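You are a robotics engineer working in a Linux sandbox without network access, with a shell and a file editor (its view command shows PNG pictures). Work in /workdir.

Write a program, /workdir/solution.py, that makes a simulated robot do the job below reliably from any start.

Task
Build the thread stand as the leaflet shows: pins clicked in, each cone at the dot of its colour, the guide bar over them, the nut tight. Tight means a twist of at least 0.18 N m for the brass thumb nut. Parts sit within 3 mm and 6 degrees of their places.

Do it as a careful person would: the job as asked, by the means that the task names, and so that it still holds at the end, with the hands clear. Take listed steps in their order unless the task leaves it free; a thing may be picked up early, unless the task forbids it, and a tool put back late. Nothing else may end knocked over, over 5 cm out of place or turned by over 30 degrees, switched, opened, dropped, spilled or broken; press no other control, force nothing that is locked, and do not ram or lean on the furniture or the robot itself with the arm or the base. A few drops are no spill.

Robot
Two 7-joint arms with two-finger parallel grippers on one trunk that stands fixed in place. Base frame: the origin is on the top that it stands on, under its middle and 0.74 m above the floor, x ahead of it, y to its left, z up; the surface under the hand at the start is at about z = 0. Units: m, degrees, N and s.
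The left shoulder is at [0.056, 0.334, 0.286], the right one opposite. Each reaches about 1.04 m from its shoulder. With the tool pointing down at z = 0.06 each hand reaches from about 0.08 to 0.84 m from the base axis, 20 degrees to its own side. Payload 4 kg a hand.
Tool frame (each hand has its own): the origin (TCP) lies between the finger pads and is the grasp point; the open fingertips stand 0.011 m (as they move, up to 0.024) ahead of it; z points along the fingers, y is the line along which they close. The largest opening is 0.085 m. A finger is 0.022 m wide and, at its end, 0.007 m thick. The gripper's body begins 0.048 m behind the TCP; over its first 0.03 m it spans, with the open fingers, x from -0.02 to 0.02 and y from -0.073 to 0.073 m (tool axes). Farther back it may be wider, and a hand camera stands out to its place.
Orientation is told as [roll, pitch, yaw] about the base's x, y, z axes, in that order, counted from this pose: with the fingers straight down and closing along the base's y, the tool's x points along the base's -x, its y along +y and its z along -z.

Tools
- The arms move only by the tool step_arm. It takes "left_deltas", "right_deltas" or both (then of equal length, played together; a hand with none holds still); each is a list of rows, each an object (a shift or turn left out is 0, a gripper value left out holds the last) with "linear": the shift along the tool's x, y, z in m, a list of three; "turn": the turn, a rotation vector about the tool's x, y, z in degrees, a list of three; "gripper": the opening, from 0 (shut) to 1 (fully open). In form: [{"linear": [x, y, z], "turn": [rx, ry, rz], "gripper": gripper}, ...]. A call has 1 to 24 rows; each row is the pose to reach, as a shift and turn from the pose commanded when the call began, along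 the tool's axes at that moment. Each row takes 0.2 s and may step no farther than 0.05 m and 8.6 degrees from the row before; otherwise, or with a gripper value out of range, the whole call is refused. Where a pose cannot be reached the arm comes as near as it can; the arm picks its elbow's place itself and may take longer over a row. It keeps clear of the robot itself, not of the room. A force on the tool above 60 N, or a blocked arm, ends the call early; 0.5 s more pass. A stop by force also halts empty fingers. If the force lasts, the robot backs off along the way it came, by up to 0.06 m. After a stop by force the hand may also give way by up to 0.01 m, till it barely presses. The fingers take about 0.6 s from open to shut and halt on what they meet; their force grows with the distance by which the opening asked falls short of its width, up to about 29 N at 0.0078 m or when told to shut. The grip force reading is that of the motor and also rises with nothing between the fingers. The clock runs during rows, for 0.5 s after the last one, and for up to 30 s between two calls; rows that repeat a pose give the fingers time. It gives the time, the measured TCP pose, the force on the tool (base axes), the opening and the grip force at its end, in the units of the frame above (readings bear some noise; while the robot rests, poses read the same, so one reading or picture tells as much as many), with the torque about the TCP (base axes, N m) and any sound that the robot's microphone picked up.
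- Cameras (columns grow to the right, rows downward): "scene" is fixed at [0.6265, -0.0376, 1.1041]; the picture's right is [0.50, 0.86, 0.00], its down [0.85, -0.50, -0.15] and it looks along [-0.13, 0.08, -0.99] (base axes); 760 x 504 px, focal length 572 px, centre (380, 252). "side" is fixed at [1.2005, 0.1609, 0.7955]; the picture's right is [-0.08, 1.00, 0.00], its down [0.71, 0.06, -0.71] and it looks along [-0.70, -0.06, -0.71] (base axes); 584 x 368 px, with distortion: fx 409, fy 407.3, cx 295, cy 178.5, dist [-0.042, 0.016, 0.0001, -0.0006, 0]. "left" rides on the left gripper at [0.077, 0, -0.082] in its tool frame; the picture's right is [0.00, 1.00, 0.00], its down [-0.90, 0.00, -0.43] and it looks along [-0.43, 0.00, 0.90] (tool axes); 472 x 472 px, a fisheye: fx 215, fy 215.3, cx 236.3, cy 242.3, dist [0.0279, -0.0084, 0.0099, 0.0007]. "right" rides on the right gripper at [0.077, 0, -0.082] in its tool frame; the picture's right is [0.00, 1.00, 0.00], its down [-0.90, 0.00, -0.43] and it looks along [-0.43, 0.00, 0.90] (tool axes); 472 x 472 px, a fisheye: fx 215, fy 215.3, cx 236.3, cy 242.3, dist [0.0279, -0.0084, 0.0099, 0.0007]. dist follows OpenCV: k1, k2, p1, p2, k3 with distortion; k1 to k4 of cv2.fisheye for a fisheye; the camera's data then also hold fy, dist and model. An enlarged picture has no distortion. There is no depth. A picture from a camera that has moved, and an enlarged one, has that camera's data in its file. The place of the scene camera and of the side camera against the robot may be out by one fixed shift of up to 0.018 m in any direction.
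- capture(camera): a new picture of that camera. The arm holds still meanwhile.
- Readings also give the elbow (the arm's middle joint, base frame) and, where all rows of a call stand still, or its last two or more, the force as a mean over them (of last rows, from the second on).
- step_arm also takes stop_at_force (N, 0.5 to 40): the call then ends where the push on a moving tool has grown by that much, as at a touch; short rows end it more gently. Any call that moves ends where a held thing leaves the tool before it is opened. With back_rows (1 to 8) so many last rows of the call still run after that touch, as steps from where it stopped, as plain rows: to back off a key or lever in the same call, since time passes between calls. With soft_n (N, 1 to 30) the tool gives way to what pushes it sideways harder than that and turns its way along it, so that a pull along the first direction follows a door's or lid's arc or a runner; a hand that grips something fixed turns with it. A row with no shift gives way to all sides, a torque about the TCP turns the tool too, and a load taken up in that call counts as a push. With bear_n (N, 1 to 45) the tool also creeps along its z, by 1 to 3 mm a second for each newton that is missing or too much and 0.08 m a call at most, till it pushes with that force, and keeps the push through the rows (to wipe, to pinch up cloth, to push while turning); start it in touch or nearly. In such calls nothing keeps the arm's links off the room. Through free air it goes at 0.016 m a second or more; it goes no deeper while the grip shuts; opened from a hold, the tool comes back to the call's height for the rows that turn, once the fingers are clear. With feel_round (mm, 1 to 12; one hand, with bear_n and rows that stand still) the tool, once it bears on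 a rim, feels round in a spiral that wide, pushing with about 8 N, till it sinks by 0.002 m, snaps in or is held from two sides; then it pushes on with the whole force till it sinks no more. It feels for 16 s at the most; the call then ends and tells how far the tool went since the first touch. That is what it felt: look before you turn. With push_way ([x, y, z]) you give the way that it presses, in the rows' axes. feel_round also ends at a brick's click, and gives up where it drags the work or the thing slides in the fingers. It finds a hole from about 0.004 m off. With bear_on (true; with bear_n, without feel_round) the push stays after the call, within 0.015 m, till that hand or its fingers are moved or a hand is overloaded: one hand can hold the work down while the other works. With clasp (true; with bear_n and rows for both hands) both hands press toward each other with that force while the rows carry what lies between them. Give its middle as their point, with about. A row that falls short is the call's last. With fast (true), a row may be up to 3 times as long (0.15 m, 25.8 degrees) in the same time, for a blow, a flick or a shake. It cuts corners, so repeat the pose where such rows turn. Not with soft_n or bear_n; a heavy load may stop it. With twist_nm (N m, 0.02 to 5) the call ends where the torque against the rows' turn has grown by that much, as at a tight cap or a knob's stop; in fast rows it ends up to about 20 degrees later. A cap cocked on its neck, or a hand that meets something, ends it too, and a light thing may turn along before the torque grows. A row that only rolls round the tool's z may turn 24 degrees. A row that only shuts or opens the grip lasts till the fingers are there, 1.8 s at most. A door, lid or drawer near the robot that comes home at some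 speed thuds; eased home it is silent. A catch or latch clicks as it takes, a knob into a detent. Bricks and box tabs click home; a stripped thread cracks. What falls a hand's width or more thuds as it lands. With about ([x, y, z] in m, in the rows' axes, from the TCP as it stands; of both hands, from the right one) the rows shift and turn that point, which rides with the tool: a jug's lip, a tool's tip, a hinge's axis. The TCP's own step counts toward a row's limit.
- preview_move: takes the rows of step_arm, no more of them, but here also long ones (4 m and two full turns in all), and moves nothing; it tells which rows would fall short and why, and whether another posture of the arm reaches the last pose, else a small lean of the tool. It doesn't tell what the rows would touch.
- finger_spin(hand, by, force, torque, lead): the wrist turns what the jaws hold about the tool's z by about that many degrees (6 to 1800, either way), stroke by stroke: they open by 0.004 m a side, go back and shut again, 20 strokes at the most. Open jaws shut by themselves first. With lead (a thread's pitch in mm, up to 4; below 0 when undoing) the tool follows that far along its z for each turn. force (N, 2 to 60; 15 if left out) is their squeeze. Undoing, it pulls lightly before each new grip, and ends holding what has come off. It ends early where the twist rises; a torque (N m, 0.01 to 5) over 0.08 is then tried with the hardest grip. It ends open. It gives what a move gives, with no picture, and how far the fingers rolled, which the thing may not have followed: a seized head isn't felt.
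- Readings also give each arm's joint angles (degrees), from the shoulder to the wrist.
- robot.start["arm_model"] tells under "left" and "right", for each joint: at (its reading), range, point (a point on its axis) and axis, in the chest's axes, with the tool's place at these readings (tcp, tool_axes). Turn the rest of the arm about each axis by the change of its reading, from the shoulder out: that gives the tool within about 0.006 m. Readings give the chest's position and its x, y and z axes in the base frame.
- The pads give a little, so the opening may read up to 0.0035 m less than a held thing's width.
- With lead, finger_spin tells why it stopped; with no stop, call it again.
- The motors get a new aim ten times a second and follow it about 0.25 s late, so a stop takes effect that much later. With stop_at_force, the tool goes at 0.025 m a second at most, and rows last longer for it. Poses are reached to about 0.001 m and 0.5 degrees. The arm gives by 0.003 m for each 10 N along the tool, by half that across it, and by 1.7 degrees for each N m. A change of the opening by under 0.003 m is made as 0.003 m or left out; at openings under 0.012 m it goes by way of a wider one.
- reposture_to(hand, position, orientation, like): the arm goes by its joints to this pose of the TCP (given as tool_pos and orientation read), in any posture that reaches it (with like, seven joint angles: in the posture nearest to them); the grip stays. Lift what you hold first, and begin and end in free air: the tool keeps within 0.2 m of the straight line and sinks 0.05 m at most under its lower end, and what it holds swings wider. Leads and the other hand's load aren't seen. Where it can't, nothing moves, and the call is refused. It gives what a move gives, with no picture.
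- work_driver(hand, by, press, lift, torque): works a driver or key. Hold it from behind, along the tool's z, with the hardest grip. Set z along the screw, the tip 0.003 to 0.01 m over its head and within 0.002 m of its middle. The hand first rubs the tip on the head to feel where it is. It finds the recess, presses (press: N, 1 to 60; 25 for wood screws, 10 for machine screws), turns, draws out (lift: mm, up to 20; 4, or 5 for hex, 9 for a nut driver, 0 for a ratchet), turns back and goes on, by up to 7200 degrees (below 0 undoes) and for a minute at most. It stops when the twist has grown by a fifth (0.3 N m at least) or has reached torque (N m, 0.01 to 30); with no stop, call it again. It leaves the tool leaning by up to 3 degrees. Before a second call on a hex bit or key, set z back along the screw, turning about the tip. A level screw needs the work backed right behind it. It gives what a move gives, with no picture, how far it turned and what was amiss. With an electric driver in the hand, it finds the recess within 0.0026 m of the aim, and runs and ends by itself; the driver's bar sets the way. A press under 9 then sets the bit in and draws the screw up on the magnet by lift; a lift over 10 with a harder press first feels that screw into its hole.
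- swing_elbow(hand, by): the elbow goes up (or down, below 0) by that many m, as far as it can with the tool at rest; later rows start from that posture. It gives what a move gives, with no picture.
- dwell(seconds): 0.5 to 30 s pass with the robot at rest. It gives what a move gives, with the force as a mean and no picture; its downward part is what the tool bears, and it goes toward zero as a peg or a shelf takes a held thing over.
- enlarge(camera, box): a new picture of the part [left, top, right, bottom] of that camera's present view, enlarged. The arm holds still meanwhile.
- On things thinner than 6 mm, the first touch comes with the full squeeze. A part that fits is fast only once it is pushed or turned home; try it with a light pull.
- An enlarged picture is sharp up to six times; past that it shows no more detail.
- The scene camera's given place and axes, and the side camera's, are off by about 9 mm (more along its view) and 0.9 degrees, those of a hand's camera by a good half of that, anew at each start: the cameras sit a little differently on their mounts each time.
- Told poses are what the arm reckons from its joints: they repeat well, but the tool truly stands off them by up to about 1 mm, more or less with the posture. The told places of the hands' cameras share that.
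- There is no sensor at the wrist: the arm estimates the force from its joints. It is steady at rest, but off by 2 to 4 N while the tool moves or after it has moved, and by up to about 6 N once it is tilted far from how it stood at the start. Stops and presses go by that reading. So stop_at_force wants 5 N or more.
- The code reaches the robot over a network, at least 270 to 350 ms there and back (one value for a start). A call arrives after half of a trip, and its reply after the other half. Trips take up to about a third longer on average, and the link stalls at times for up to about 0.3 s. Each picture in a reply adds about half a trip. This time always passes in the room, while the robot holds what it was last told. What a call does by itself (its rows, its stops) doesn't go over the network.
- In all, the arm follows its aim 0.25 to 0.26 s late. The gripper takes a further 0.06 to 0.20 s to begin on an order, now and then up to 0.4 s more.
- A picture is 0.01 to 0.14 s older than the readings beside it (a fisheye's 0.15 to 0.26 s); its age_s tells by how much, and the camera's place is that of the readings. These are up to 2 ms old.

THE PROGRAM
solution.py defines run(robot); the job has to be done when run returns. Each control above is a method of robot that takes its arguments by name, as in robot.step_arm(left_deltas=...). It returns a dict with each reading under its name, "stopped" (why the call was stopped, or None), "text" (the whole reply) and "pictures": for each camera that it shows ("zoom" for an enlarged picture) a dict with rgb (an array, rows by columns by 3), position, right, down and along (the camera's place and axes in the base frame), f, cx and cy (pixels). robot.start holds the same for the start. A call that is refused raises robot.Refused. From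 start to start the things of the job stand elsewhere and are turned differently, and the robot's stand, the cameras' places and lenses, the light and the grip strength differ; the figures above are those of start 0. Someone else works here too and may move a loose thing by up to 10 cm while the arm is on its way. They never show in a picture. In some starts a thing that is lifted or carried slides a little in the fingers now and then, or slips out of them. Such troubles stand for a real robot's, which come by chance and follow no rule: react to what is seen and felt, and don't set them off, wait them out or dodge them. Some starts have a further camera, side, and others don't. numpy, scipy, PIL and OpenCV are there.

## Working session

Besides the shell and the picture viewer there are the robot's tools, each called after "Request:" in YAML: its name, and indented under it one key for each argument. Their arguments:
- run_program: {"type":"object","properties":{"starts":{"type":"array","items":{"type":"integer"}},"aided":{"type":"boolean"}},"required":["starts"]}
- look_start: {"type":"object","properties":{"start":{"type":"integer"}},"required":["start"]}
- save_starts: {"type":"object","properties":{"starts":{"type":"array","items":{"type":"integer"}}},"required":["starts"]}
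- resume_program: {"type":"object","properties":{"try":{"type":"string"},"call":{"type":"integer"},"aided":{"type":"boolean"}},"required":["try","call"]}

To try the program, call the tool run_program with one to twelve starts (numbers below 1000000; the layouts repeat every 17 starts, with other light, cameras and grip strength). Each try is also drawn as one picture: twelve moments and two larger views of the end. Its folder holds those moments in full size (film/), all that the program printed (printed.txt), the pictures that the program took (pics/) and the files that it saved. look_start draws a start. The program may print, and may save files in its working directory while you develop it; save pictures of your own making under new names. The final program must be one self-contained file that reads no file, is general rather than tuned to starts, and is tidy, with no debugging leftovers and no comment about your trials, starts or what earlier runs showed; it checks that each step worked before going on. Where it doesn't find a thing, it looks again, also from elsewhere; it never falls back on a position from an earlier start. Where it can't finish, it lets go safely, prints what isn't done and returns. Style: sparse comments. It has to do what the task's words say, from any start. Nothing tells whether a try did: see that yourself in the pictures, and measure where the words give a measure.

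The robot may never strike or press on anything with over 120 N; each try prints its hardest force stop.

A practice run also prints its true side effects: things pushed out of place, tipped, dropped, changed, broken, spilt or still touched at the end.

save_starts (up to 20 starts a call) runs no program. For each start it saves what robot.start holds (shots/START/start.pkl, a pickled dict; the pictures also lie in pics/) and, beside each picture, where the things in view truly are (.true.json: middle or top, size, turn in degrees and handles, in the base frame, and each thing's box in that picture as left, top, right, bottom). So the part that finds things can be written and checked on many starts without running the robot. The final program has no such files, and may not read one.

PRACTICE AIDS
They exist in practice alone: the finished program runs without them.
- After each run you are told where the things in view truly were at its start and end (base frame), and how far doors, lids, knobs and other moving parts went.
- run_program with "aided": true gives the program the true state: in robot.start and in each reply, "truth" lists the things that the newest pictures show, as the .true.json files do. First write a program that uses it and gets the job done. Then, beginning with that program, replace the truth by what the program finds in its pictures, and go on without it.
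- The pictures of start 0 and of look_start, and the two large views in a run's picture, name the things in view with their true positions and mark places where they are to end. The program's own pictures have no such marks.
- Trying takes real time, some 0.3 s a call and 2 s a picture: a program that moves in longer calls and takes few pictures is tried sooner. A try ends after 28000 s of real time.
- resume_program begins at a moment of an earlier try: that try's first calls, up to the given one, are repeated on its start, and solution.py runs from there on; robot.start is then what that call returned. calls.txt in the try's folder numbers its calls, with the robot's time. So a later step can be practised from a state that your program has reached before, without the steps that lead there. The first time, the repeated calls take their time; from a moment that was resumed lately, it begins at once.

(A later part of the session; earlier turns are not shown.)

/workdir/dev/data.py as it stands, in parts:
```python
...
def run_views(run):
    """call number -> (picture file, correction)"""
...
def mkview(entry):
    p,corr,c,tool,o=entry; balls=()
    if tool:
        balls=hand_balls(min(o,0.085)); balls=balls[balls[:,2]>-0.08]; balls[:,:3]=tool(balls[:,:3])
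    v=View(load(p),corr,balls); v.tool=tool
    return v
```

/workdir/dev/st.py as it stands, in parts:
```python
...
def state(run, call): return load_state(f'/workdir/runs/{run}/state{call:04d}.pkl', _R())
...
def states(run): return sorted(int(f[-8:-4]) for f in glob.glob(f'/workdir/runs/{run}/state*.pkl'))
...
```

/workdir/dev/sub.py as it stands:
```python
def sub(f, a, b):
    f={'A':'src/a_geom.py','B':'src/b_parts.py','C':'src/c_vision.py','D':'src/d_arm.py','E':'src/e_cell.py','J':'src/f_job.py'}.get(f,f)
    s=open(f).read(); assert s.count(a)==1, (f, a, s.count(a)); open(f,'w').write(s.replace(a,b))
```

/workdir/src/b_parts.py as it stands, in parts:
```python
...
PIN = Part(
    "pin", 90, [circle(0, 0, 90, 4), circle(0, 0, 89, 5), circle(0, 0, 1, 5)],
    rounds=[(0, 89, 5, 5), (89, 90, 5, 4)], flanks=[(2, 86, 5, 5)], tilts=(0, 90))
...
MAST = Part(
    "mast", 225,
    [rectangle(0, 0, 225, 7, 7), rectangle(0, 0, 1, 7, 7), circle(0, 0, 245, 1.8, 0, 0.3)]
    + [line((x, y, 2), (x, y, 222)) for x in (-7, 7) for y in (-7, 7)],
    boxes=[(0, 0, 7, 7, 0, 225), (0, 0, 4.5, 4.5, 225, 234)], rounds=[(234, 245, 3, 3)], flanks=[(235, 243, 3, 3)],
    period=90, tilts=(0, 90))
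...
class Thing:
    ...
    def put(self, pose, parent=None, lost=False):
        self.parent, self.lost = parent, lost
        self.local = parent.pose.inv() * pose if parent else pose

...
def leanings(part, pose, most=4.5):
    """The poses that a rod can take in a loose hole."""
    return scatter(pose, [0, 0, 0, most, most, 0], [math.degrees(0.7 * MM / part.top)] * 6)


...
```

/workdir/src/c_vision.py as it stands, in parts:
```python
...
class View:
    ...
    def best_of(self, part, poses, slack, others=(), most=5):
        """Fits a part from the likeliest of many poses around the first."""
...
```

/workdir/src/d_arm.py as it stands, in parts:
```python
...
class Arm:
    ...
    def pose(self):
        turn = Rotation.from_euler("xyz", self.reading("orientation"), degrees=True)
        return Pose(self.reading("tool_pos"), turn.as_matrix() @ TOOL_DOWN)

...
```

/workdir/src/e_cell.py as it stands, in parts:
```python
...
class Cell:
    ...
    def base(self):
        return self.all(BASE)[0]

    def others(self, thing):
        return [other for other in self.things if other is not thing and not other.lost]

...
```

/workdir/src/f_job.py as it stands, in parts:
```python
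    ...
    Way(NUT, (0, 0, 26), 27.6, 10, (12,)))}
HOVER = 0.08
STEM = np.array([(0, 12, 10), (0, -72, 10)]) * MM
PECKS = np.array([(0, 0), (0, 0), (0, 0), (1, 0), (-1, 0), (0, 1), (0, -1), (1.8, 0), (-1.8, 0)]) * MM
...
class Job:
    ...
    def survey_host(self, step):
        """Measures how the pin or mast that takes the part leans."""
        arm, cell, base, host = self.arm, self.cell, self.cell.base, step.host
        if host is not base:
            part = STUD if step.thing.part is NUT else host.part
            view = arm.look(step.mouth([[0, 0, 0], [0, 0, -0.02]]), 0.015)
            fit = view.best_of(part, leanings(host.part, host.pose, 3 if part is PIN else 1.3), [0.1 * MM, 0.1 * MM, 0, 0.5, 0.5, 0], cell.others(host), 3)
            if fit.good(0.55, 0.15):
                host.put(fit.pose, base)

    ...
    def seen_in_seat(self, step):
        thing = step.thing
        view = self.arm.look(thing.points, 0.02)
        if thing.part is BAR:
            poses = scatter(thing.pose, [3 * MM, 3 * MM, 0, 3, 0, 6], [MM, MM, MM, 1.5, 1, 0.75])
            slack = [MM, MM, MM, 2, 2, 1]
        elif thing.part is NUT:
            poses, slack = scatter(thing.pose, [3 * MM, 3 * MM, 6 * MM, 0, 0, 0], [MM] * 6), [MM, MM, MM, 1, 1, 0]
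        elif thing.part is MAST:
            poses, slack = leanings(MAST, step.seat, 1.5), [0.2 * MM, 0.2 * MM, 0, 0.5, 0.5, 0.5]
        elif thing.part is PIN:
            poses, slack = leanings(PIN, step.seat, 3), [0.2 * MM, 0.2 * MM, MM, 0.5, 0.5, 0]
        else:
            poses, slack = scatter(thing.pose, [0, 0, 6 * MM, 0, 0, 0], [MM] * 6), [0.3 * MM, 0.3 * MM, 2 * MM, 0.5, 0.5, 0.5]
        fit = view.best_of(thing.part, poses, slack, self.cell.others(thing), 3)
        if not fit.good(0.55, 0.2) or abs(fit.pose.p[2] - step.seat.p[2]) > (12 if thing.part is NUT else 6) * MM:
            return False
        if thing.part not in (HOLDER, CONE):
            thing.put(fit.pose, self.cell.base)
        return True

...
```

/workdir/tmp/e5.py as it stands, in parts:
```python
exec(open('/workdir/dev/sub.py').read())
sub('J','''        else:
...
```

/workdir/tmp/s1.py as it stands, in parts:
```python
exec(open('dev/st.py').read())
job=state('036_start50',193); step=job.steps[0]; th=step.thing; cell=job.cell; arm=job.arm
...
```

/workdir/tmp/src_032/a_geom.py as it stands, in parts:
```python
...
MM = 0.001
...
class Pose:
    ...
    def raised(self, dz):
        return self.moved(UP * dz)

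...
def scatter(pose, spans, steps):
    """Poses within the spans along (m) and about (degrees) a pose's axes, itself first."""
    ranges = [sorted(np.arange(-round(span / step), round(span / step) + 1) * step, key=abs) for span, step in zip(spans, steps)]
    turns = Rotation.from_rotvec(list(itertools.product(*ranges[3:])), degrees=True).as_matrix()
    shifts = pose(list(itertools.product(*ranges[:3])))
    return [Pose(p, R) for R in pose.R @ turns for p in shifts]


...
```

```bash
cd /workdir && python3 - <<'EOF'
exec(open('dev/sub.py').read())
sub('J','''        elif thing.part is MAST:
            poses, slack = leanings(MAST, step.seat, 1.5), [0.2 * MM, 0.2 * MM, 0, 0.5, 0.5, 0.5]
        elif thing.part is PIN:
            poses, slack = leanings(PIN, step.seat, 3), [0.2 * MM, 0.2 * MM, MM, 0.5, 0.5, 0]
''','''        elif thing.part in PLAY:
            poses, slack = leanings(thing.part, step.seat, PLAY[thing.part]), [0.2 * MM, 0.2 * MM, 0, 0.5, 0.5, 0.5]
''')
sub('J','''            fit = view.best_of(part, leanings(host.part, host.pose, 3 if part is PIN else 1.3), [0.1 * MM, 0.1 * MM, 0, 0.5, 0.5, 0], cell.others(host), 3)''',
'''            poses = leanings(host.part, host.pose, PLAY[host.part])
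            fit = view.best_of(part, poses, [0.1 * MM, 0.1 * MM, 0, 0.5, 0.5, 0], cell.others(host), 3)''')
sub('J','''HOVER = 0.08
''','''PLAY = {PIN: 3, MAST: 1.4}  # degrees by which it can lean in its seat
HOVER = 0.08
''')
EOF
cat > tmp/s3.py <<'EOF'
exec(open('dev/st.py').read())
# offline: pin inspections of earlier runs with the leaning model
import sys
for run in sys.argv[1:]:
    log,views=run_views(run); S=states(run)
    for m in re.finditer(r'^(\d+) \d+s +seen_in_seat best_of pin (.*)$',log,re.M):
        n=int(m[1]); s=[x for x in S if x<=n-1][-1]
        job=state(run,s); step=job.steps[0]
        if step.thing.part is not PIN or n>s+40: continue
        later=[x for x in S if x>=n]
        if later: job.cell.base.put(state(run,later[0]).cell.base.pose)
        step.thing.put(step.seat,job.cell.base)
        v=mkview(views[n]); 
        f=v.best_of(PIN,leanings(PIN,step.seat,3),[0.2*MM,0.2*MM,0,.5,.5,.5],job.cell.others(step.thing),3)
        print(run,n,round(f.pose.tilt,1),round(f.support,2),'| was',m[2][-22:])
EOF
python3 tmp/s3.py 036_start49 036_start56 036_start45 036_start46 036_start47 036_start53 032_start40 032_start41 2>&1 | head -70
```

```text
036_start49 52 1.9 0.88 | was   ] sup 0.77 seen 0.67
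036_start49 55 2.3 0.95 | was   ] sup 0.14 seen 0.65
036_start49 61 2.1 0.98 | was   ] sup 0.13 seen 0.65
036_start49 68 2.2 0.92 | was   ] sup 0.13 seen 0.65
036_start49 73 2.6 0.97 | was   ] sup 0.13 seen 0.65
036_start49 79 2.2 0.98 | was   ] sup 0.12 seen 0.65
036_start49 86 2.5 0.84 | was   ] sup 0.11 seen 0.65
036_start49 91 2.7 0.94 | was   ] sup 0.08 seen 0.65
036_start49 97 2.1 0.96 | was   ] sup 0.08 seen 0.65
036_start56 53 2.2 0.91 | was   ] sup 0.76 seen 0.67
036_start56 56 2.3 0.93 | was   ] sup 0.02 seen 0.65
036_start56 59 2.2 0.96 | was   ] sup 0.08 seen 0.65
036_start56 65 2.0 0.91 | was   ] sup 0.03 seen 0.65
036_start56 70 2.2 0.94 | was   ] sup 0.04 seen 0.65
036_start56 75 2.1 0.96 | was   ] sup 0.04 seen 0.65
036_start56 82 2.2 0.91 | was   ] sup 0.03 seen 0.65
036_start56 87 2.2 0.94 | was   ] sup 0.04 seen 0.65
036_start56 92 2.1 0.96 | was   ] sup 0.04 seen 0.65
036_start56 99 2.0 0.89 | was   ] sup 0.05 seen 0.65
036_start56 104 2.1 0.94 | was   ] sup 0.04 seen 0.65
036_start56 109 2.1 0.93 | was . ] sup 0.11 seen 0.65
036_start56 116 2.0 0.91 | was   ] sup 0.07 seen 0.65
036_start56 121 2.0 0.94 | was   ] sup 0.04 seen 0.65
036_start56 126 2.0 0.95 | was .  ] sup 0.1 seen 0.65
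036_start56 133 2.1 0.91 | was   ] sup 0.07 seen 0.65
036_start56 138 2.2 0.93 | was   ] sup 0.05 seen 0.65
036_start56 143 2.1 0.95 | was .  ] sup 0.1 seen 0.65
036_start56 150 1.9 0.89 | was   ] sup 0.06 seen 0.65
036_start56 155 2.1 0.94 | was   ] sup 0.04 seen 0.65
036_start56 160 2.1 0.96 | was   ] sup 0.02 seen 0.65
036_start56 167 2.0 0.91 | was   ] sup 0.06 seen 0.65
036_start56 172 2.1 0.94 | was   ] sup 0.04 seen 0.65
036_start56 177 2.1 0.96 | was   ] sup 0.06 seen 0.65
036_start45 52 1.4 0.98 | was   ] sup 0.93 seen 0.69
036_start45 77 1.4 0.81 | was   ] sup 0.71 seen 0.69
036_start45 101 0.9 0.85 | was   ] sup 0.89 seen 0.69
036_start46 56 0.7 0.81 | was .  ] sup 0.85 seen 0.7
036_start46 85 0.2 0.79 | was .  ] sup 0.82 seen 0.7
036_start46 113 1.7 0.84 | was   ] sup 0.73 seen 0.69
036_start47 52 0.4 0.88 | was .  ] sup 0.88 seen 0.7
036_start47 79 0.1 0.93 | was .  ] sup 0.92 seen 0.7
036_start47 103 0.4 0.93 | was .  ] sup 0.91 seen 0.7
036_start53 55 0.2 0.88 | was 0.  ] sup 0.9 seen 0.7
036_start53 78 0.3 0.9 | was 0.  ] sup 0.9 seen 0.7
036_start53 117 0.6 0.89 | was   ] sup 0.89 seen 0.69
032_start40 53 0.3 0.96 | was   ] sup 0.97 seen 0.71
032_start40 82 0.3 0.92 | was   ] sup 0.92 seen 0.73
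032_start40 109 0.1 0.97 | was   ] sup 0.96 seen 0.71
032_start41 51 0.6 0.9 | was   ] sup 0.94 seen 0.73
032_start41 76 0.3 0.91 | was   ] sup 0.91 seen 0.73
032_start41 98 2.0 0.95 | was   ] sup 0.95 seen 0.73
```

```bash
cd /workdir && cat > dev/margins.py <<'EOF'
import re,glob,sys,collections,numpy as np
D=collections.defaultdict(list)
for b in sys.argv[1:]:
  for f in sorted(glob.glob(f'runs/{b}*/log.txt')):
    best={}
    for m in re.finditer(r'^(\d+) \d+s {5}(\w+) (?:fit |best_of )?([a-z ]+?) +(\[.*sup (\S+) seen (\S+)|nothing)',open(f).read(),re.M):
        if m[2] in('spot','gen','finds','calibrate'): continue
        k=(m[2],m[3],m[1]); s=float(m[5]) if m[5] else 0
        best[k]=max(best.get(k,(-1,)),(s,float(m[6] or 0),f[5:16].replace('_start',':')+'@'+m[1]))
    for k,v in best.items(): D[k[:2]].append(v)
for k,v in sorted(D.items()):
    v.sort(); print(f'{k[0]:13}{k[1]:12}',len(v),'med',v[len(v)//2][0],'minseen',min(x[1] for x in v if x[0]),' '.join(f'{x[0]}({x[2]})' for x in v[:5]))
EOF
python3 dev/margins.py 032 036
```

```text
fetch        cone         58 med 0.9 minseen 0.83 0.45(036:52@198) 0.8(036:54@191) 0.83(036:53@203) 0.85(036:51@195) 0.85(036:51@219)
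fetch        cone holder  60 med 0.9 minseen 0.6 0.1(032:39@130) 0.72(032:41@147) 0.76(036:50@112) 0.76(036:52@118) 0.77(032:37@153)
fetch        guide bar    19 med 0.98 minseen 0.4 0.95(032:35@276) 0.96(032:43@252) 0.96(036:46@297) 0.96(036:52@277) 0.97(032:33@269)
fetch        mast         19 med 0.93 minseen 0.5 0.85(036:48@260) 0.86(036:47@272) 0.86(032:33@249) 0.88(032:37@236) 0.88(032:42@263)
fetch        nut          19 med 0.92 minseen 0.9 0.85(032:35@299) 0.89(032:41@276) 0.9(032:37@279) 0.9(032:40@342) 0.9(032:42@304)
fetch        pin          68 med 0.88 minseen 0.6 0.06(036:49@170) 0.07(036:49@180) 0.09(036:49@189) 0.2(036:49@110) 0.72(032:41@83)
fit_base     base         519 med 0.94 minseen 0.06 0.43(032:34@319) 0.43(032:37@318) 0.43(036:47@310) 0.52(032:39@330) 0.56(032:40@373)
gauge        cone         60 med 0.86 minseen 0.29 0.69(032:40@210) 0.69(032:39@214) 0.7(036:54@175) 0.71(036:47@236) 0.73(032:40@206)
gauge        cone holder  63 med 0.83 minseen 0.54 0.46(032:40@164) 0.65(032:40@170) 0.71(036:48@158) 0.72(032:39@171) 0.73(036:50@193)
gauge        guide bar    20 med 0.94 minseen 0.37 0.88(032:37@261) 0.91(036:54@264) 0.92(036:47@302) 0.92(036:55@277) 0.93(032:41@258)
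gauge        mast         20 med 0.95 minseen 0.53 0.85(032:35@248) 0.88(036:46@282) 0.88(032:35@259) 0.89(036:53@273) 0.9(036:51@281)
gauge        nut          19 med 0.94 minseen 0.81 0.9(032:43@281) 0.92(032:35@304) 0.92(036:55@302) 0.92(032:40@347) 0.93(032:37@283)
gauge        pin          70 med 0.81 minseen 0.69 0.7(032:39@84) 0.72(032:33@98) 0.72(036:47@40) 0.73(032:34@65) 0.73(036:48@62)
refind       cone         63 med 0.97 minseen 0.5 0(032:38@244) 0(036:55@219) 0.88(032:40@200) 0.93(036:52@235) 0.94(036:45@247)
refind       cone holder  66 med 0.87 minseen 0.61 0(032:38@168) 0(032:39@134) 0.7(036:50@188) 0.71(036:50@148) 0.75(032:34@104)
refind       guide bar    20 med 0.98 minseen 0.89 0.95(032:39@271) 0.95(036:45@288) 0.96(032:42@279) 0.96(036:48@277) 0.96(036:55@269)
refind       nut          21 med 0.99 minseen 0.9 0(036:48@298) 0(036:54@279) 0.99(032:35@296) 0.99(032:38@318) 0.99(032:39@296)
refind       pin          7 med 0.8 minseen 1.0 0(036:49@116) 0(036:49@126) 0.69(036:53@93) 0.8(036:49@107) 0.8(036:49@186)
refind       pin block    83 med 0.92 minseen 0.58 0.7(032:40@85) 0.77(036:50@54) 0.77(032:41@229) 0.8(032:43@54) 0.8(036:51@85)
seen_in_seat cone         57 med 0.96 minseen 0.88 0.72(036:51@214) 0.79(036:53@240) 0.79(032:35@214) 0.84(032:35@194) 0.84(036:51@267)
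seen_in_seat cone holder  58 med 0.88 minseen 0.54 0.64(032:40@181) 0.75(032:38@140) 0.76(032:33@179) 0.76(032:34@179) 0.76(032:43@139)
seen_in_seat guide bar    44 med 0.97 minseen 0.56 0.91(032:38@315) 0.91(032:43@270) 0.91(036:46@312) 0.92(032:33@285) 0.92(036:53@304)
seen_in_seat mast         19 med 0.89 minseen 0.49 0.79(032:33@264) 0.82(036:46@292) 0.82(032:42@277) 0.85(032:40@313) 0.86(036:53@283)
seen_in_seat nut          38 med 0.98 minseen 0.9 0.9(032:41@293) 0.91(032:38@337) 0.91(032:41@305) 0.93(032:43@304) 0.93(032:33@321)
seen_in_seat pin          94 med 0.89 minseen 0.65 0.02(036:56@160) 0.02(036:56@56) 0.03(036:56@65) 0.03(036:56@82) 0.04(036:56@104)
sight        mast         19 med 0.87 minseen 0.5 0.8(032:42@260) 0.82(032:37@233) 0.83(032:39@251) 0.84(036:47@269) 0.85(036:52@255)
sight        pin          64 med 0.96 minseen 0.67 0.86(032:44@71) 0.89(036:47@32) 0.9(036:53@81) 0.9(032:35@58) 0.9(032:38@98)
survey_host  mast         20 med 0.91 minseen 0.26 0.75(032:34@275) 0.82(036:55@279) 0.82(032:38@305) 0.83(036:51@303) 0.85(036:53@295)
survey_host  pin          58 med 0.97 minseen 0.64 0.88(032:42@133) 0.91(032:39@150) 0.92(032:33@169) 0.92(032:34@142) 0.92(032:38@155)
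survey_host  stud         19 med 0.76 minseen 0.92 0.7(036:45@319) 0.7(036:51@327) 0.72(036:53@319) 0.72(036:54@292) 0.72(036:46@325)
```

```bash
cd /workdir && cat > tmp/s3.py <<'EOF'
exec(open('dev/st.py').read())
import sys
for run in sys.argv[1:]:
    log,views=run_views(run); S=states(run); out=[]
    for m in re.finditer(r'^(\d+) \d+s +seen_in_seat best_of (cone holder|cone) .* sup (\S+)',log,re.M):
        n=int(m[1]); later=[x for x in S if x>=n]
        job=state(run,later[0]); 
        if later[0]!=n: continue
        step=job.done[-1]; th=step.thing
        v=mkview(views[n]); r=[]
        for dz in (0,12*MM):
            f=v.best_of(th.part,scatter(th.pose.raised(-dz),[0,0,4*MM,3,3,0],[MM,MM,2*MM,.5,.5,1]),[0.5*MM,0.5*MM,2*MM,.5,.5,.5],job.cell.others(th),3)
            r.append(f'{f.support:.2f}/{f.pose.tilt:.1f}/{(f.pose.p[2]-th.pose.p[2]+dz)/MM:.0f}')
        out.append(f'{m[2][-6:]} {m[3]}>{r[0]} ({r[1]})')
    print(run,*out,sep=' | ')
EOF
python3 tmp/s3.py 032_start40 032_start38 032_start33 032_start35 036_start51 036_start53 036_start46 2>&1 | head -70
```

```text
032_start40 | holder 0.83>0.83/0.4/1 (0.32/1.9/4) | holder 0.93>0.93/0.8/1 (0.63/4.3/3) | holder 0.64>0.55/2.4/-4 (0.44/0.7/4) | cone 0.99>0.98/0.2/-1 (0.44/0.6/4) | cone 0.98>0.98/0.2/-1 (0.35/2.0/5) | cone 0.97>0.97/0.1/-1 (0.31/2.8/2)
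032_start38 | holder 0.75>0.82/0.7/1 (0.36/4.3/4) | holder 0.82>0.87/0.7/0 (0.43/2.8/4) | holder 0.86>0.85/0.4/0 (0.49/3.9/4) | cone 0.99>0.99/0.1/-1 (0.28/2.1/0) | cone 0.98>0.98/0.2/-1 (0.39/1.8/5) | cone 0.98>0.98/0.1/-1 (0.30/1.5/5)
032_start33 | holder 0.89>0.88/0.5/0 (0.45/4.2/4) | holder 0.92>0.89/0.3/0 (0.57/3.1/2) | holder 0.76>0.83/0.5/1 (0.36/2.5/4) | cone 0.97>0.97/0.1/-1 (0.31/2.8/2) | cone 0.91>0.92/0.1/-1 (0.38/1.4/5) | cone 0.98>0.98/0.1/-1 (0.34/1.9/5)
032_start35 | holder 0.85>0.84/0.2/0 (0.43/3.2/5) | holder 0.8>0.81/0.2/0 (0.33/4.3/2) | holder 0.77>0.76/0.6/1 (0.44/2.6/0) | cone 0.84>0.87/0.2/-1 (0.40/2.8/2) | cone 0.79>0.84/0.2/-2 (0.39/1.5/5) | cone 0.96>0.96/0.1/-2 (0.42/1.6/5)
036_start51 | holder 0.9>0.85/0.9/1 (0.51/2.9/2) | holder 0.91>0.91/0.6/1 (0.42/1.5/4) | holder 0.8>0.81/0.5/0 (0.43/3.0/2) | cone 0.72>0.80/0.5/-2 (0.40/1.7/5) | cone 0.94>0.96/0.2/-1 (0.36/2.2/5) | cone 0.84>0.86/0.6/-1 (0.31/1.7/3)
036_start53 | holder 0.82>0.85/0.5/1 (0.19/4.0/-0) | holder 0.85>0.81/0.6/0 (0.31/4.3/4) | holder 0.89>0.89/0.2/0 (0.27/0.5/4) | cone 0.98>0.98/0.1/-2 (0.35/1.4/5) | cone 0.79>0.83/0.9/-0 (0.43/1.0/5) | cone 0.94>0.95/0.2/-1 (0.40/1.5/5)
036_start46 | holder 0.85>0.86/0.5/-0 (0.38/3.6/2) | holder 0.9>0.91/0.5/0 (0.42/3.0/5) | holder 0.84>0.82/0.4/-0 (0.31/3.1/4) | cone 0.97>0.97/0.2/-1 (0.35/1.5/4) | cone 0.91>0.98/0.0/-1 (0.32/1.6/4) | cone 0.93>0.95/0.0/-2 (0.45/1.3/5)
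```

```bash
cd /workdir && ls && ls src dev tmp | head -120 && wc -l src/*.py && cat dev/mk.sh dev/sm.sh
```

```text
__pycache__
dev
pics
runs
shots
solution.py
src
start0
tmp
v048_spot_pin.jpg
v048_spot_pinL.jpg
v051_<module>_bes_pin.jpg
v052_<module>_bes_pin.jpg
v053_<module>_bes_pin.jpg
v055_<module>_bes_pin.jpg
v056_<module>_bes_pin.jpg
v059_<module>_bes_pin.jpg
v061_<module>_bes_pin.jpg
v075_<module>_bes_pin.jpg
v076_<module>_bes_pin.jpg
v077_<module>_bes_pin.jpg
v077_<module>_pin.jpg
v078_<module>_bes_pin.jpg
v079_<module>_bes_pin.jpg
v082_<module>_bes_pin.jpg
v085_<module>_bes_pin.jpg
v092_<module>_bes_pin.jpg
v097_<module>_bes_pin.jpg
v098_<module>_bes_pin.jpg
v101_<module>_bes_pin.jpg
v103_<module>_bes_pin.jpg
v109_<module>_bes_pin.jpg
v113_<module>_bes_pin.jpg
v117_<module>_bes_pin.jpg
v126_<module>_bes_pin.jpg
v130_<module>_bes_cone.jpg
v131_<module>_bes_cone.jpg
v140_<module>_bes_cone.jpg
v143_<module>_bes_cone.jpg
v143_<module>_bes_pin.jpg
v145_<module>_bes_cone.jpg
v152_<module>_bes_cone.jpg
v153_<module>_bes_cone.jpg
v154_<module>_bes_cone.jpg
v160_<module>_bes_cone.jpg
v160_<module>_bes_pin.jpg
v165_<module>_bes_cone.jpg
v166_<module>_bes_cone.jpg
v168_<module>_bes_cone.jpg
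v174_<module>_bes_cone.jpg
v179_<module>_bes_cone.jpg
v180_<module>_bes_cone.jpg
v181_<module>_bes_cone.jpg
v190_<module>_bes_cone.jpg
v193_<module>_bes_cone.jpg
v194_<module>_bes_cone.jpg
v196_<module>_bes_cone.jpg
v199_<module>_bes_cone.jpg
v205_<module>_bes_cone.jpg
v214_<module>_bes_cone.jpg
v220_<module>_bes_cone.jpg
v221_<module>_bes_cone.jpg
v227_<module>_bes_cone.jpg
v234_<module>_bes_cone.jpg
v236_<module>_bes_cone.jpg
v239_<module>_bes_cone.jpg
v240_<module>_bes_cone.jpg
v243_<module>_bes_cone.jpg
v248_<module>_bes_cone.jpg
v261_<module>_bes_cone.jpg
v266_<module>_bes_cone.jpg
v267_<module>_bes_cone.jpg
v268_<module>_bes_cone.jpg
v269_<module>_bes_cone.jpg
v290_<module>_bes_cone.jpg
dev:
core0.py
core1.py
data.py
debug.py
leaf.py
lg.sh
margins.py
mk.sh
mont.py
off.py
pk.py
res.sh
sm.sh
st.py
sub.py
vis0.py
x1.py
x2.py
x3.py
x4.py
x5.py
x6.py
x7.py
x8.py

src:
a_geom.py
b_parts.py
c_vision.py
d_arm.py
e_cell.py
f_job.py

tmp:
a.png
b.png
b1.py
b2.py
ba.py
ba2.py
blk.py
cand.py
cand2.py
creep.py
det.py
det0.txt
det1.txt
e1.py
e2.py
e3.py
e4.py
e5.py
elb.pkl
hl.py
hold.pkl
hold.py
hold2.py
l_1_124_cone h.png
l_1_124_cone.png
l_1_126_cone h.png
l_1_126_cone.png
l_1_128_cone h.png
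l_1_128_cone.png
l_1_131_cone h.png
l_1_131_cone.png
l_1_135_cone h.png
l_1_135_cone.png
l_1_139_cone h.png
l_1_139_cone.png
l_1_141_cone h.png
l_1_141_cone.png
l_6_134_cone h.png
l_6_134_cone.png
l_6_136_cone h.png
l_6_136_cone.png
l_6_138_cone h.png
l_6_138_cone.png
l_6_140_cone h.png
l_6_140_cone.png
l_6_144_cone h.png
l_6_144_cone.png
l_6_148_cone h.png
l_6_148_cone.png
l_6_150_cone h.png
l_6_150_cone.png
lie.py
m.jpg
m.png
m.py
mc.py
mc_c.txt
mc_h.txt
plot.png
plot4.png
plot6.png
plot_028_start1.png
plot_028_start6.png
plot_028_start8.png
plot_029_start32.png
res.py
s1.py
s19.py
s2.py
s3.py
sc0.png
sc1.png
sc2.png
src_023
src_026
src_029
src_031
src_032
surv.py
surv2.py
t1.py
t2.py
t3.py
t4.py
t5.py
  183 src/a_geom.py
  191 src/b_parts.py
  319 src/c_vision.py
  233 src/d_arm.py
  326 src/e_cell.py
  688 src/f_job.py
 1940 total
#!/bin/bash
cd /workdir; cat src/[a-z]_*.py > solution.py; for f in "$@"; do cat dev/$f.py >> solution.py; done; python3 -m py_compile solution.py
#!/bin/bash
# summary of a batch: sm.sh 023
cd /workdir; for d in $(ls -d runs/$1_* | sort -t t -k3 -n); do echo "## $d $(grep -c '== mount' $d/log.txt) mounts; $(tail -1 $d/log.txt | cut -c1-10); $(grep errors $d/log.txt | tail -1 | cut -d' ' -f5-)"; grep -h '!!\|-> seek\|-> click\|-> put\|calibrate right\|SLID\|UNSEEN\|heard: [^s]\|left the\|state not' $d/log.txt | sed -E 's/ q( -?[0-9]+){7}//; s/  +/ /g' | cut -c1-${2:-220}; done
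```

```bash
cd /workdir && cat src/d_arm.py
```

```text
FULL_OPEN = 0.085
TRUNK_RADIUS = 0.06
SHOULDER_RADIUS = 0.08
FOREARM_RADIUS = 0.05


class Arm:
    def __init__(self, cell, hand):
        self.cell, self.hand = cell, hand
        self.kin = Kinematics(cell.reply, hand)
        self.wide = View(cell.reply["pictures"][hand])
        self.mounts = [self.pose.inv() * self.wide.told]
        self.mount = self.mounts[0]
        self.correction = np.zeros(6)
        self.calibrated = False
        self.held, self.width = None, 0.0
        self.commanded, self.agreed = self.pose, 1
        self.shunned = []

    def reading(self, name):
        return np.array(self.cell.reply[f"{self.hand}_{name}"], float)

    @property
    def pose(self):
        turn = Rotation.from_euler("xyz", self.reading("orientation"), degrees=True)
        return Pose(self.reading("tool_pos"), turn.as_matrix() @ TOOL_DOWN)

    @property
    def opening(self):
        return float(np.clip(self.reading("opening"), 0, FULL_OPEN))

    def bearing(self, point):
        return heading(np.array(point[:2]) - self.kin.shoulder[:2])

    def fingers(self, pose):
        balls = hand_balls(self.opening)
        balls = balls[balls[:, 2] > -0.08]
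        return np.c_[pose(balls[:, :3]), balls[:, 3]]

    def clearance(self, poses, opening=None, skip=(), load=True):
        """For each pose, the least distance of the hand and its load from anything else; the other arm is parked."""
        balls = hand_balls(self.opening if opening is None else opening)
        if self.held and load:
            carried = self.held.part.balls.copy()
            carried[:, :3] = self.held.local(carried[:, :3])
            balls = np.vstack([balls, carried])
        points = np.concatenate([[pose(balls[:, :3]) for pose in poses], self.kin.forearms(poses)], 1)
        radii = np.r_[balls[:, 3], [FOREARM_RADIUS] * 3]
        gaps = np.minimum(points[..., 2], self.cell.unknown_distance(points))
        for centre, radius in (([0, 0], TRUNK_RADIUS), (self.kin.shoulder[:2] * [1, -1], SHOULDER_RADIUS)):
            gaps = np.minimum(gaps, np.linalg.norm(points[..., :2] - centre, axis=-1) - radius)
        for thing in self.cell.others(self.held):
            if thing not in skip:
                corners = thing.points
                near = ((points > corners.min(0) - 0.12) & (points < corners.max(0) + 0.12)).all(-1)
                gaps[near] = np.minimum(gaps[near], thing.distance(points[near]))
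        return (gaps - radii).min(1)

    def margin(self, pose):
        return self.kin.margin(self.kin.solve(pose))

    def track(self, asked=None):
        """Rows count from the commanded pose, about which the readings scatter."""
        shift, turn = self.pose.gap(asked) if asked else (1, 0)
        self.agreed = min(self.agreed + 1, 4) if shift < 1.4 * MM and turn < 1 else 1
        self.commanded = (asked or self.pose).toward(self.pose, 1 / self.agreed)

    def act(self, name, **arguments):
        reply = self.cell.call(name, hand=self.hand, **arguments)
        self.track()
        return reply

    def play(self, poses, opening=None, **options):
        """Runs through the poses, a row each; True unless the robot stopped it."""
        for first in range(0, len(poses), 24):
            batch = poses[first:first + 24]
            steps = [self.commanded.inv() * pose for pose in batch]
            rows = [{"linear": step.p.round(6).tolist(), "turn": turn_of(step.R).round(4).tolist()} for step in steps]
            if opening is not None:
                rows[0]["gripper"] = float(np.clip(opening / FULL_OPEN, 0, 1))
            stopped = self.cell.call("step_arm", **{f"{self.hand}_deltas": rows}, **options)["stopped"]
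            if any(any(row["linear"] + row["turn"]) for row in rows) or options:
                self.track(None if stopped or "bear_n" in options else batch[-1])
            if self.held and (self.opening < 0.5 * self.width or "left the tool" in str(stopped)):
                thing, self.held = self.held, None
                thing.put(thing.pose, lost=True)
                raise Trouble(f"the {thing} slipped out of the fingers")
            if stopped:
                return False
        return True

    def slide(self, goal, step=0.02, **options):
        """A straight move."""
        start = self.commanded
        shift, turn = start.gap(goal)
        count = max(1, math.ceil(shift / step), math.ceil(turn / 7))
        return self.play([start.toward(goal, k / count) for k in range(1, count + 1)], **options)

    def reach(self, goal, step=0.02):
        """A straight move through free air, repeated if it falls short."""
        for _ in range(3):
            if self.slide(goal, step) and self.pose.gap(goal)[0] < 1.4 * MM and self.pose.gap(goal)[1] < 1:
                return
        raise Trouble(f"the {self.hand} arm did not get there")

    def creep(self, goal, step, force=10):
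        """A straight move that ends at a touch; True if there was none."""
        return self.slide(goal, step, stop_at_force=force)

    def bear(self, force, rows=5, sway=0.0, **options):
        """Presses down; swaying round frees a part that binds."""
        circuit = [self.commanded.moved(rot(UP, turn) @ [sway, 0, 0]) for turn in range(0, 360, 45) for _ in range(2) if sway]
        down = self.commanded.R.T @ -UP
        return self.play(circuit + [self.commanded] * rows, bear_n=force, push_way=down.tolist(), **options)

    def grip(self, opening):
        self.play([self.commanded] * 2, opening)

    def route(self, goal, height, pull):
        """Up, across and down; pull draws the high part toward the middle of the reach and rights the hand."""
        start = self.commanded
        (yaw0, *tilt0), (yaw1, *tilt1) = split(start), split(goal)
        yaw0 += 360 * math.floor((self.bearing(start.p) - yaw0) / 360 + 1)
        yaw1 += 360 * math.floor((self.bearing(goal.p) - yaw1) / 360 + 1)
        corners = [np.r_[start.p, yaw0, tilt0], np.r_[goal.p, yaw1, tilt1]]
        if height:
            above = [np.r_[c[:2], max(c[2], height), c[3:]] for c in corners]
            for corner in above:
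                outward = corner[:2] - self.kin.shoulder[:2]
                corner[:2] -= unit(outward) * pull * np.sign(np.linalg.norm(outward) - 0.45)
                corner[4] *= max(0, 1 - pull / 0.1)
            corners[1:1] = above
        corners = np.array(corners)
        legs = np.diff(corners, axis=0)
        rows = np.maximum(np.linalg.norm(legs[:, :3], axis=1) / (0.03 if self.held else 0.042),
                          (np.hypot(legs[:, 3], legs[:, 4]) + abs(legs[:, 5])) / 7.5)
        marks = np.r_[0, np.cumsum(rows + 1e-6)]
        ramp = np.r_[0.3, 0.65, np.ones(max(0, math.ceil(marks[-1] - 1.9))), 0.65, 0.3]
        at = np.cumsum(ramp) / ramp.sum() * marks[-1]
        path = np.array([np.interp(at, marks, column) for column in corners.T]).T
        return [tool_pose(row[:3], *row[3:]) for row in path[:-1]] + [goal]

    def can_follow(self, path):
        joints = [self.kin.solve(pose) for pose in path]
        if min(map(self.kin.margin, joints)) < min(2, self.margin(self.pose) - 1):
            return False
        return all(a is None or b is None or abs(a - b).max() < 90 for a, b in zip(joints, joints[1:]))

    def travel(self, goal, opening=None):
        """Goes through free air by the lowest clear route. The elbow swings low while a steeply leaning hand turns,
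        so such a turn is made high up and in stages."""
        wide = max(self.opening, opening or 0)
        ends = self.clearance([self.pose, goal], wide)
        steep = min(self.pose.tilt, goal.tilt) < 140 and self.pose.gap(goal)[1] > 30
        lowest = min(self.pose.p[2], goal.p[2]) + 0.03
        heights = np.arange(0.33, 0.56, 0.03) if steep else [0, *np.arange(lowest, 0.56, 0.03)]
        best = None
        for pull, height in itertools.product((0, 0.05, 0.1, 0.15, 0.2), heights):
            path = self.route(goal, height, pull)
            way = np.array([[np.linalg.norm(pose.p - end.p) for end in (self.pose, goal)] for pose in path])
            wanted = np.minimum(self.cell.berth, (ends - 2 * MM + 0.12 * np.maximum(way - 0.03, 0)).min(1))
            lack = (wanted - self.clearance(path, wide)).max()
            if (best is None or lack < best[0]) and self.can_follow(path):
                best = lack, path
                if lack <= 0:
                    break
        if best is None or best[0] > 0.6 * self.cell.berth:
            self.shunned.append(goal)
            raise Trouble(f"the {self.hand} arm has no clear route")
        path = best[1] + [goal]
        stage = 5 if steep else len(path)
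        for first in range(0, len(path), stage):
            if not self.play(path[first:first + stage], opening):
                raise Trouble(f"the {self.hand} arm was stopped on its way")
            self.raise_elbow()
        if self.pose.gap(goal)[0] > 0.03 or self.pose.gap(goal)[1] > 15:
            raise Trouble(f"the {self.hand} arm did not get there")
        if self.agreed == 1:
            self.reach(goal)

    def raise_elbow(self):
        """Returns the elbow to the top, which the plans assume."""
        joints = self.kin.solve(self.pose)
        if joints is not None and np.linalg.norm(self.kin.forward(joints)[1][3] - self.reading("elbow")) > 0.06:
            self.act("swing_elbow", by=0.3)

    def unwind(self):
        """Passing close to the shoulder can leave the upper arm twisted round; parking undoes that."""
        if not self.held and abs(self.reading("joint angles")[2]) > 110:
            self.park()

    @property
    def park_pose(self):
        bearing = 55 * np.sign(self.kin.shoulder[1])
        return tool_pose([*(self.kin.shoulder + rot(UP, bearing) @ [0.4, 0, 0])[:2], 0.44], bearing + 180)

    def park(self):
        goal = self.park_pose
        if self.pose.gap(goal)[0] < 0.02:
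            return
        if self.pose.p[2] < 0.4:
            outward = self.pose.p[:2] - self.kin.shoulder[:2]
            spot = self.kin.shoulder[:2] + unit(outward) * np.clip(np.linalg.norm(outward), 0.3, 0.55)
            bearing = self.bearing(spot)
            self.travel(tool_pose([*spot, 0.42], bearing + np.clip((split(self.pose)[0] - bearing) % 360, 30, 330)))
        orientation = Rotation.from_matrix(goal.R @ TOOL_DOWN).as_euler("xyz", degrees=True)
        self.act("reposture_to", position=goal.p.tolist(), orientation=orientation.tolist(),
                 like=self.kin.solve(goal).tolist())

    def preview(self, pose):
        """The view that the camera would have from a tool pose, without its picture."""
        self.wide.camera, self.wide.balls = (pose * self.mount).nudged(self.correction), self.fingers(pose)
        return self.wide

    def look(self, points, border=0.012):
        """An enlarged picture of these points from the hand's camera."""
        wide, points = self.preview(self.pose), np.atleast_2d(points)
        pad = wide.picture["f"] * border / np.linalg.norm(points - wide.camera.p, axis=1).min()
        picture = self.cell.enlarge(self.hand, wide, wide.project(points), pad)
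        if len(self.mounts) < 30:
            self.mounts.append(self.pose.inv() * picture_pose(picture))
            turns = Rotation.from_matrix([m.R for m in self.mounts])
            self.mount = Pose(np.median([m.p for m in self.mounts], axis=0), turns.mean().as_matrix())
        view = View(picture, self.correction, wide.balls)
        view.tool = view.told * self.mount.inv()
        return view

    def aim(self, point, distance, yaw, lean):
        """The tool pose from which the camera looks straight at a point."""
        pose = tool_pose(point, yaw, lean)
        return pose.moved(-pose.R @ self.mount([0, 0, distance]))
```

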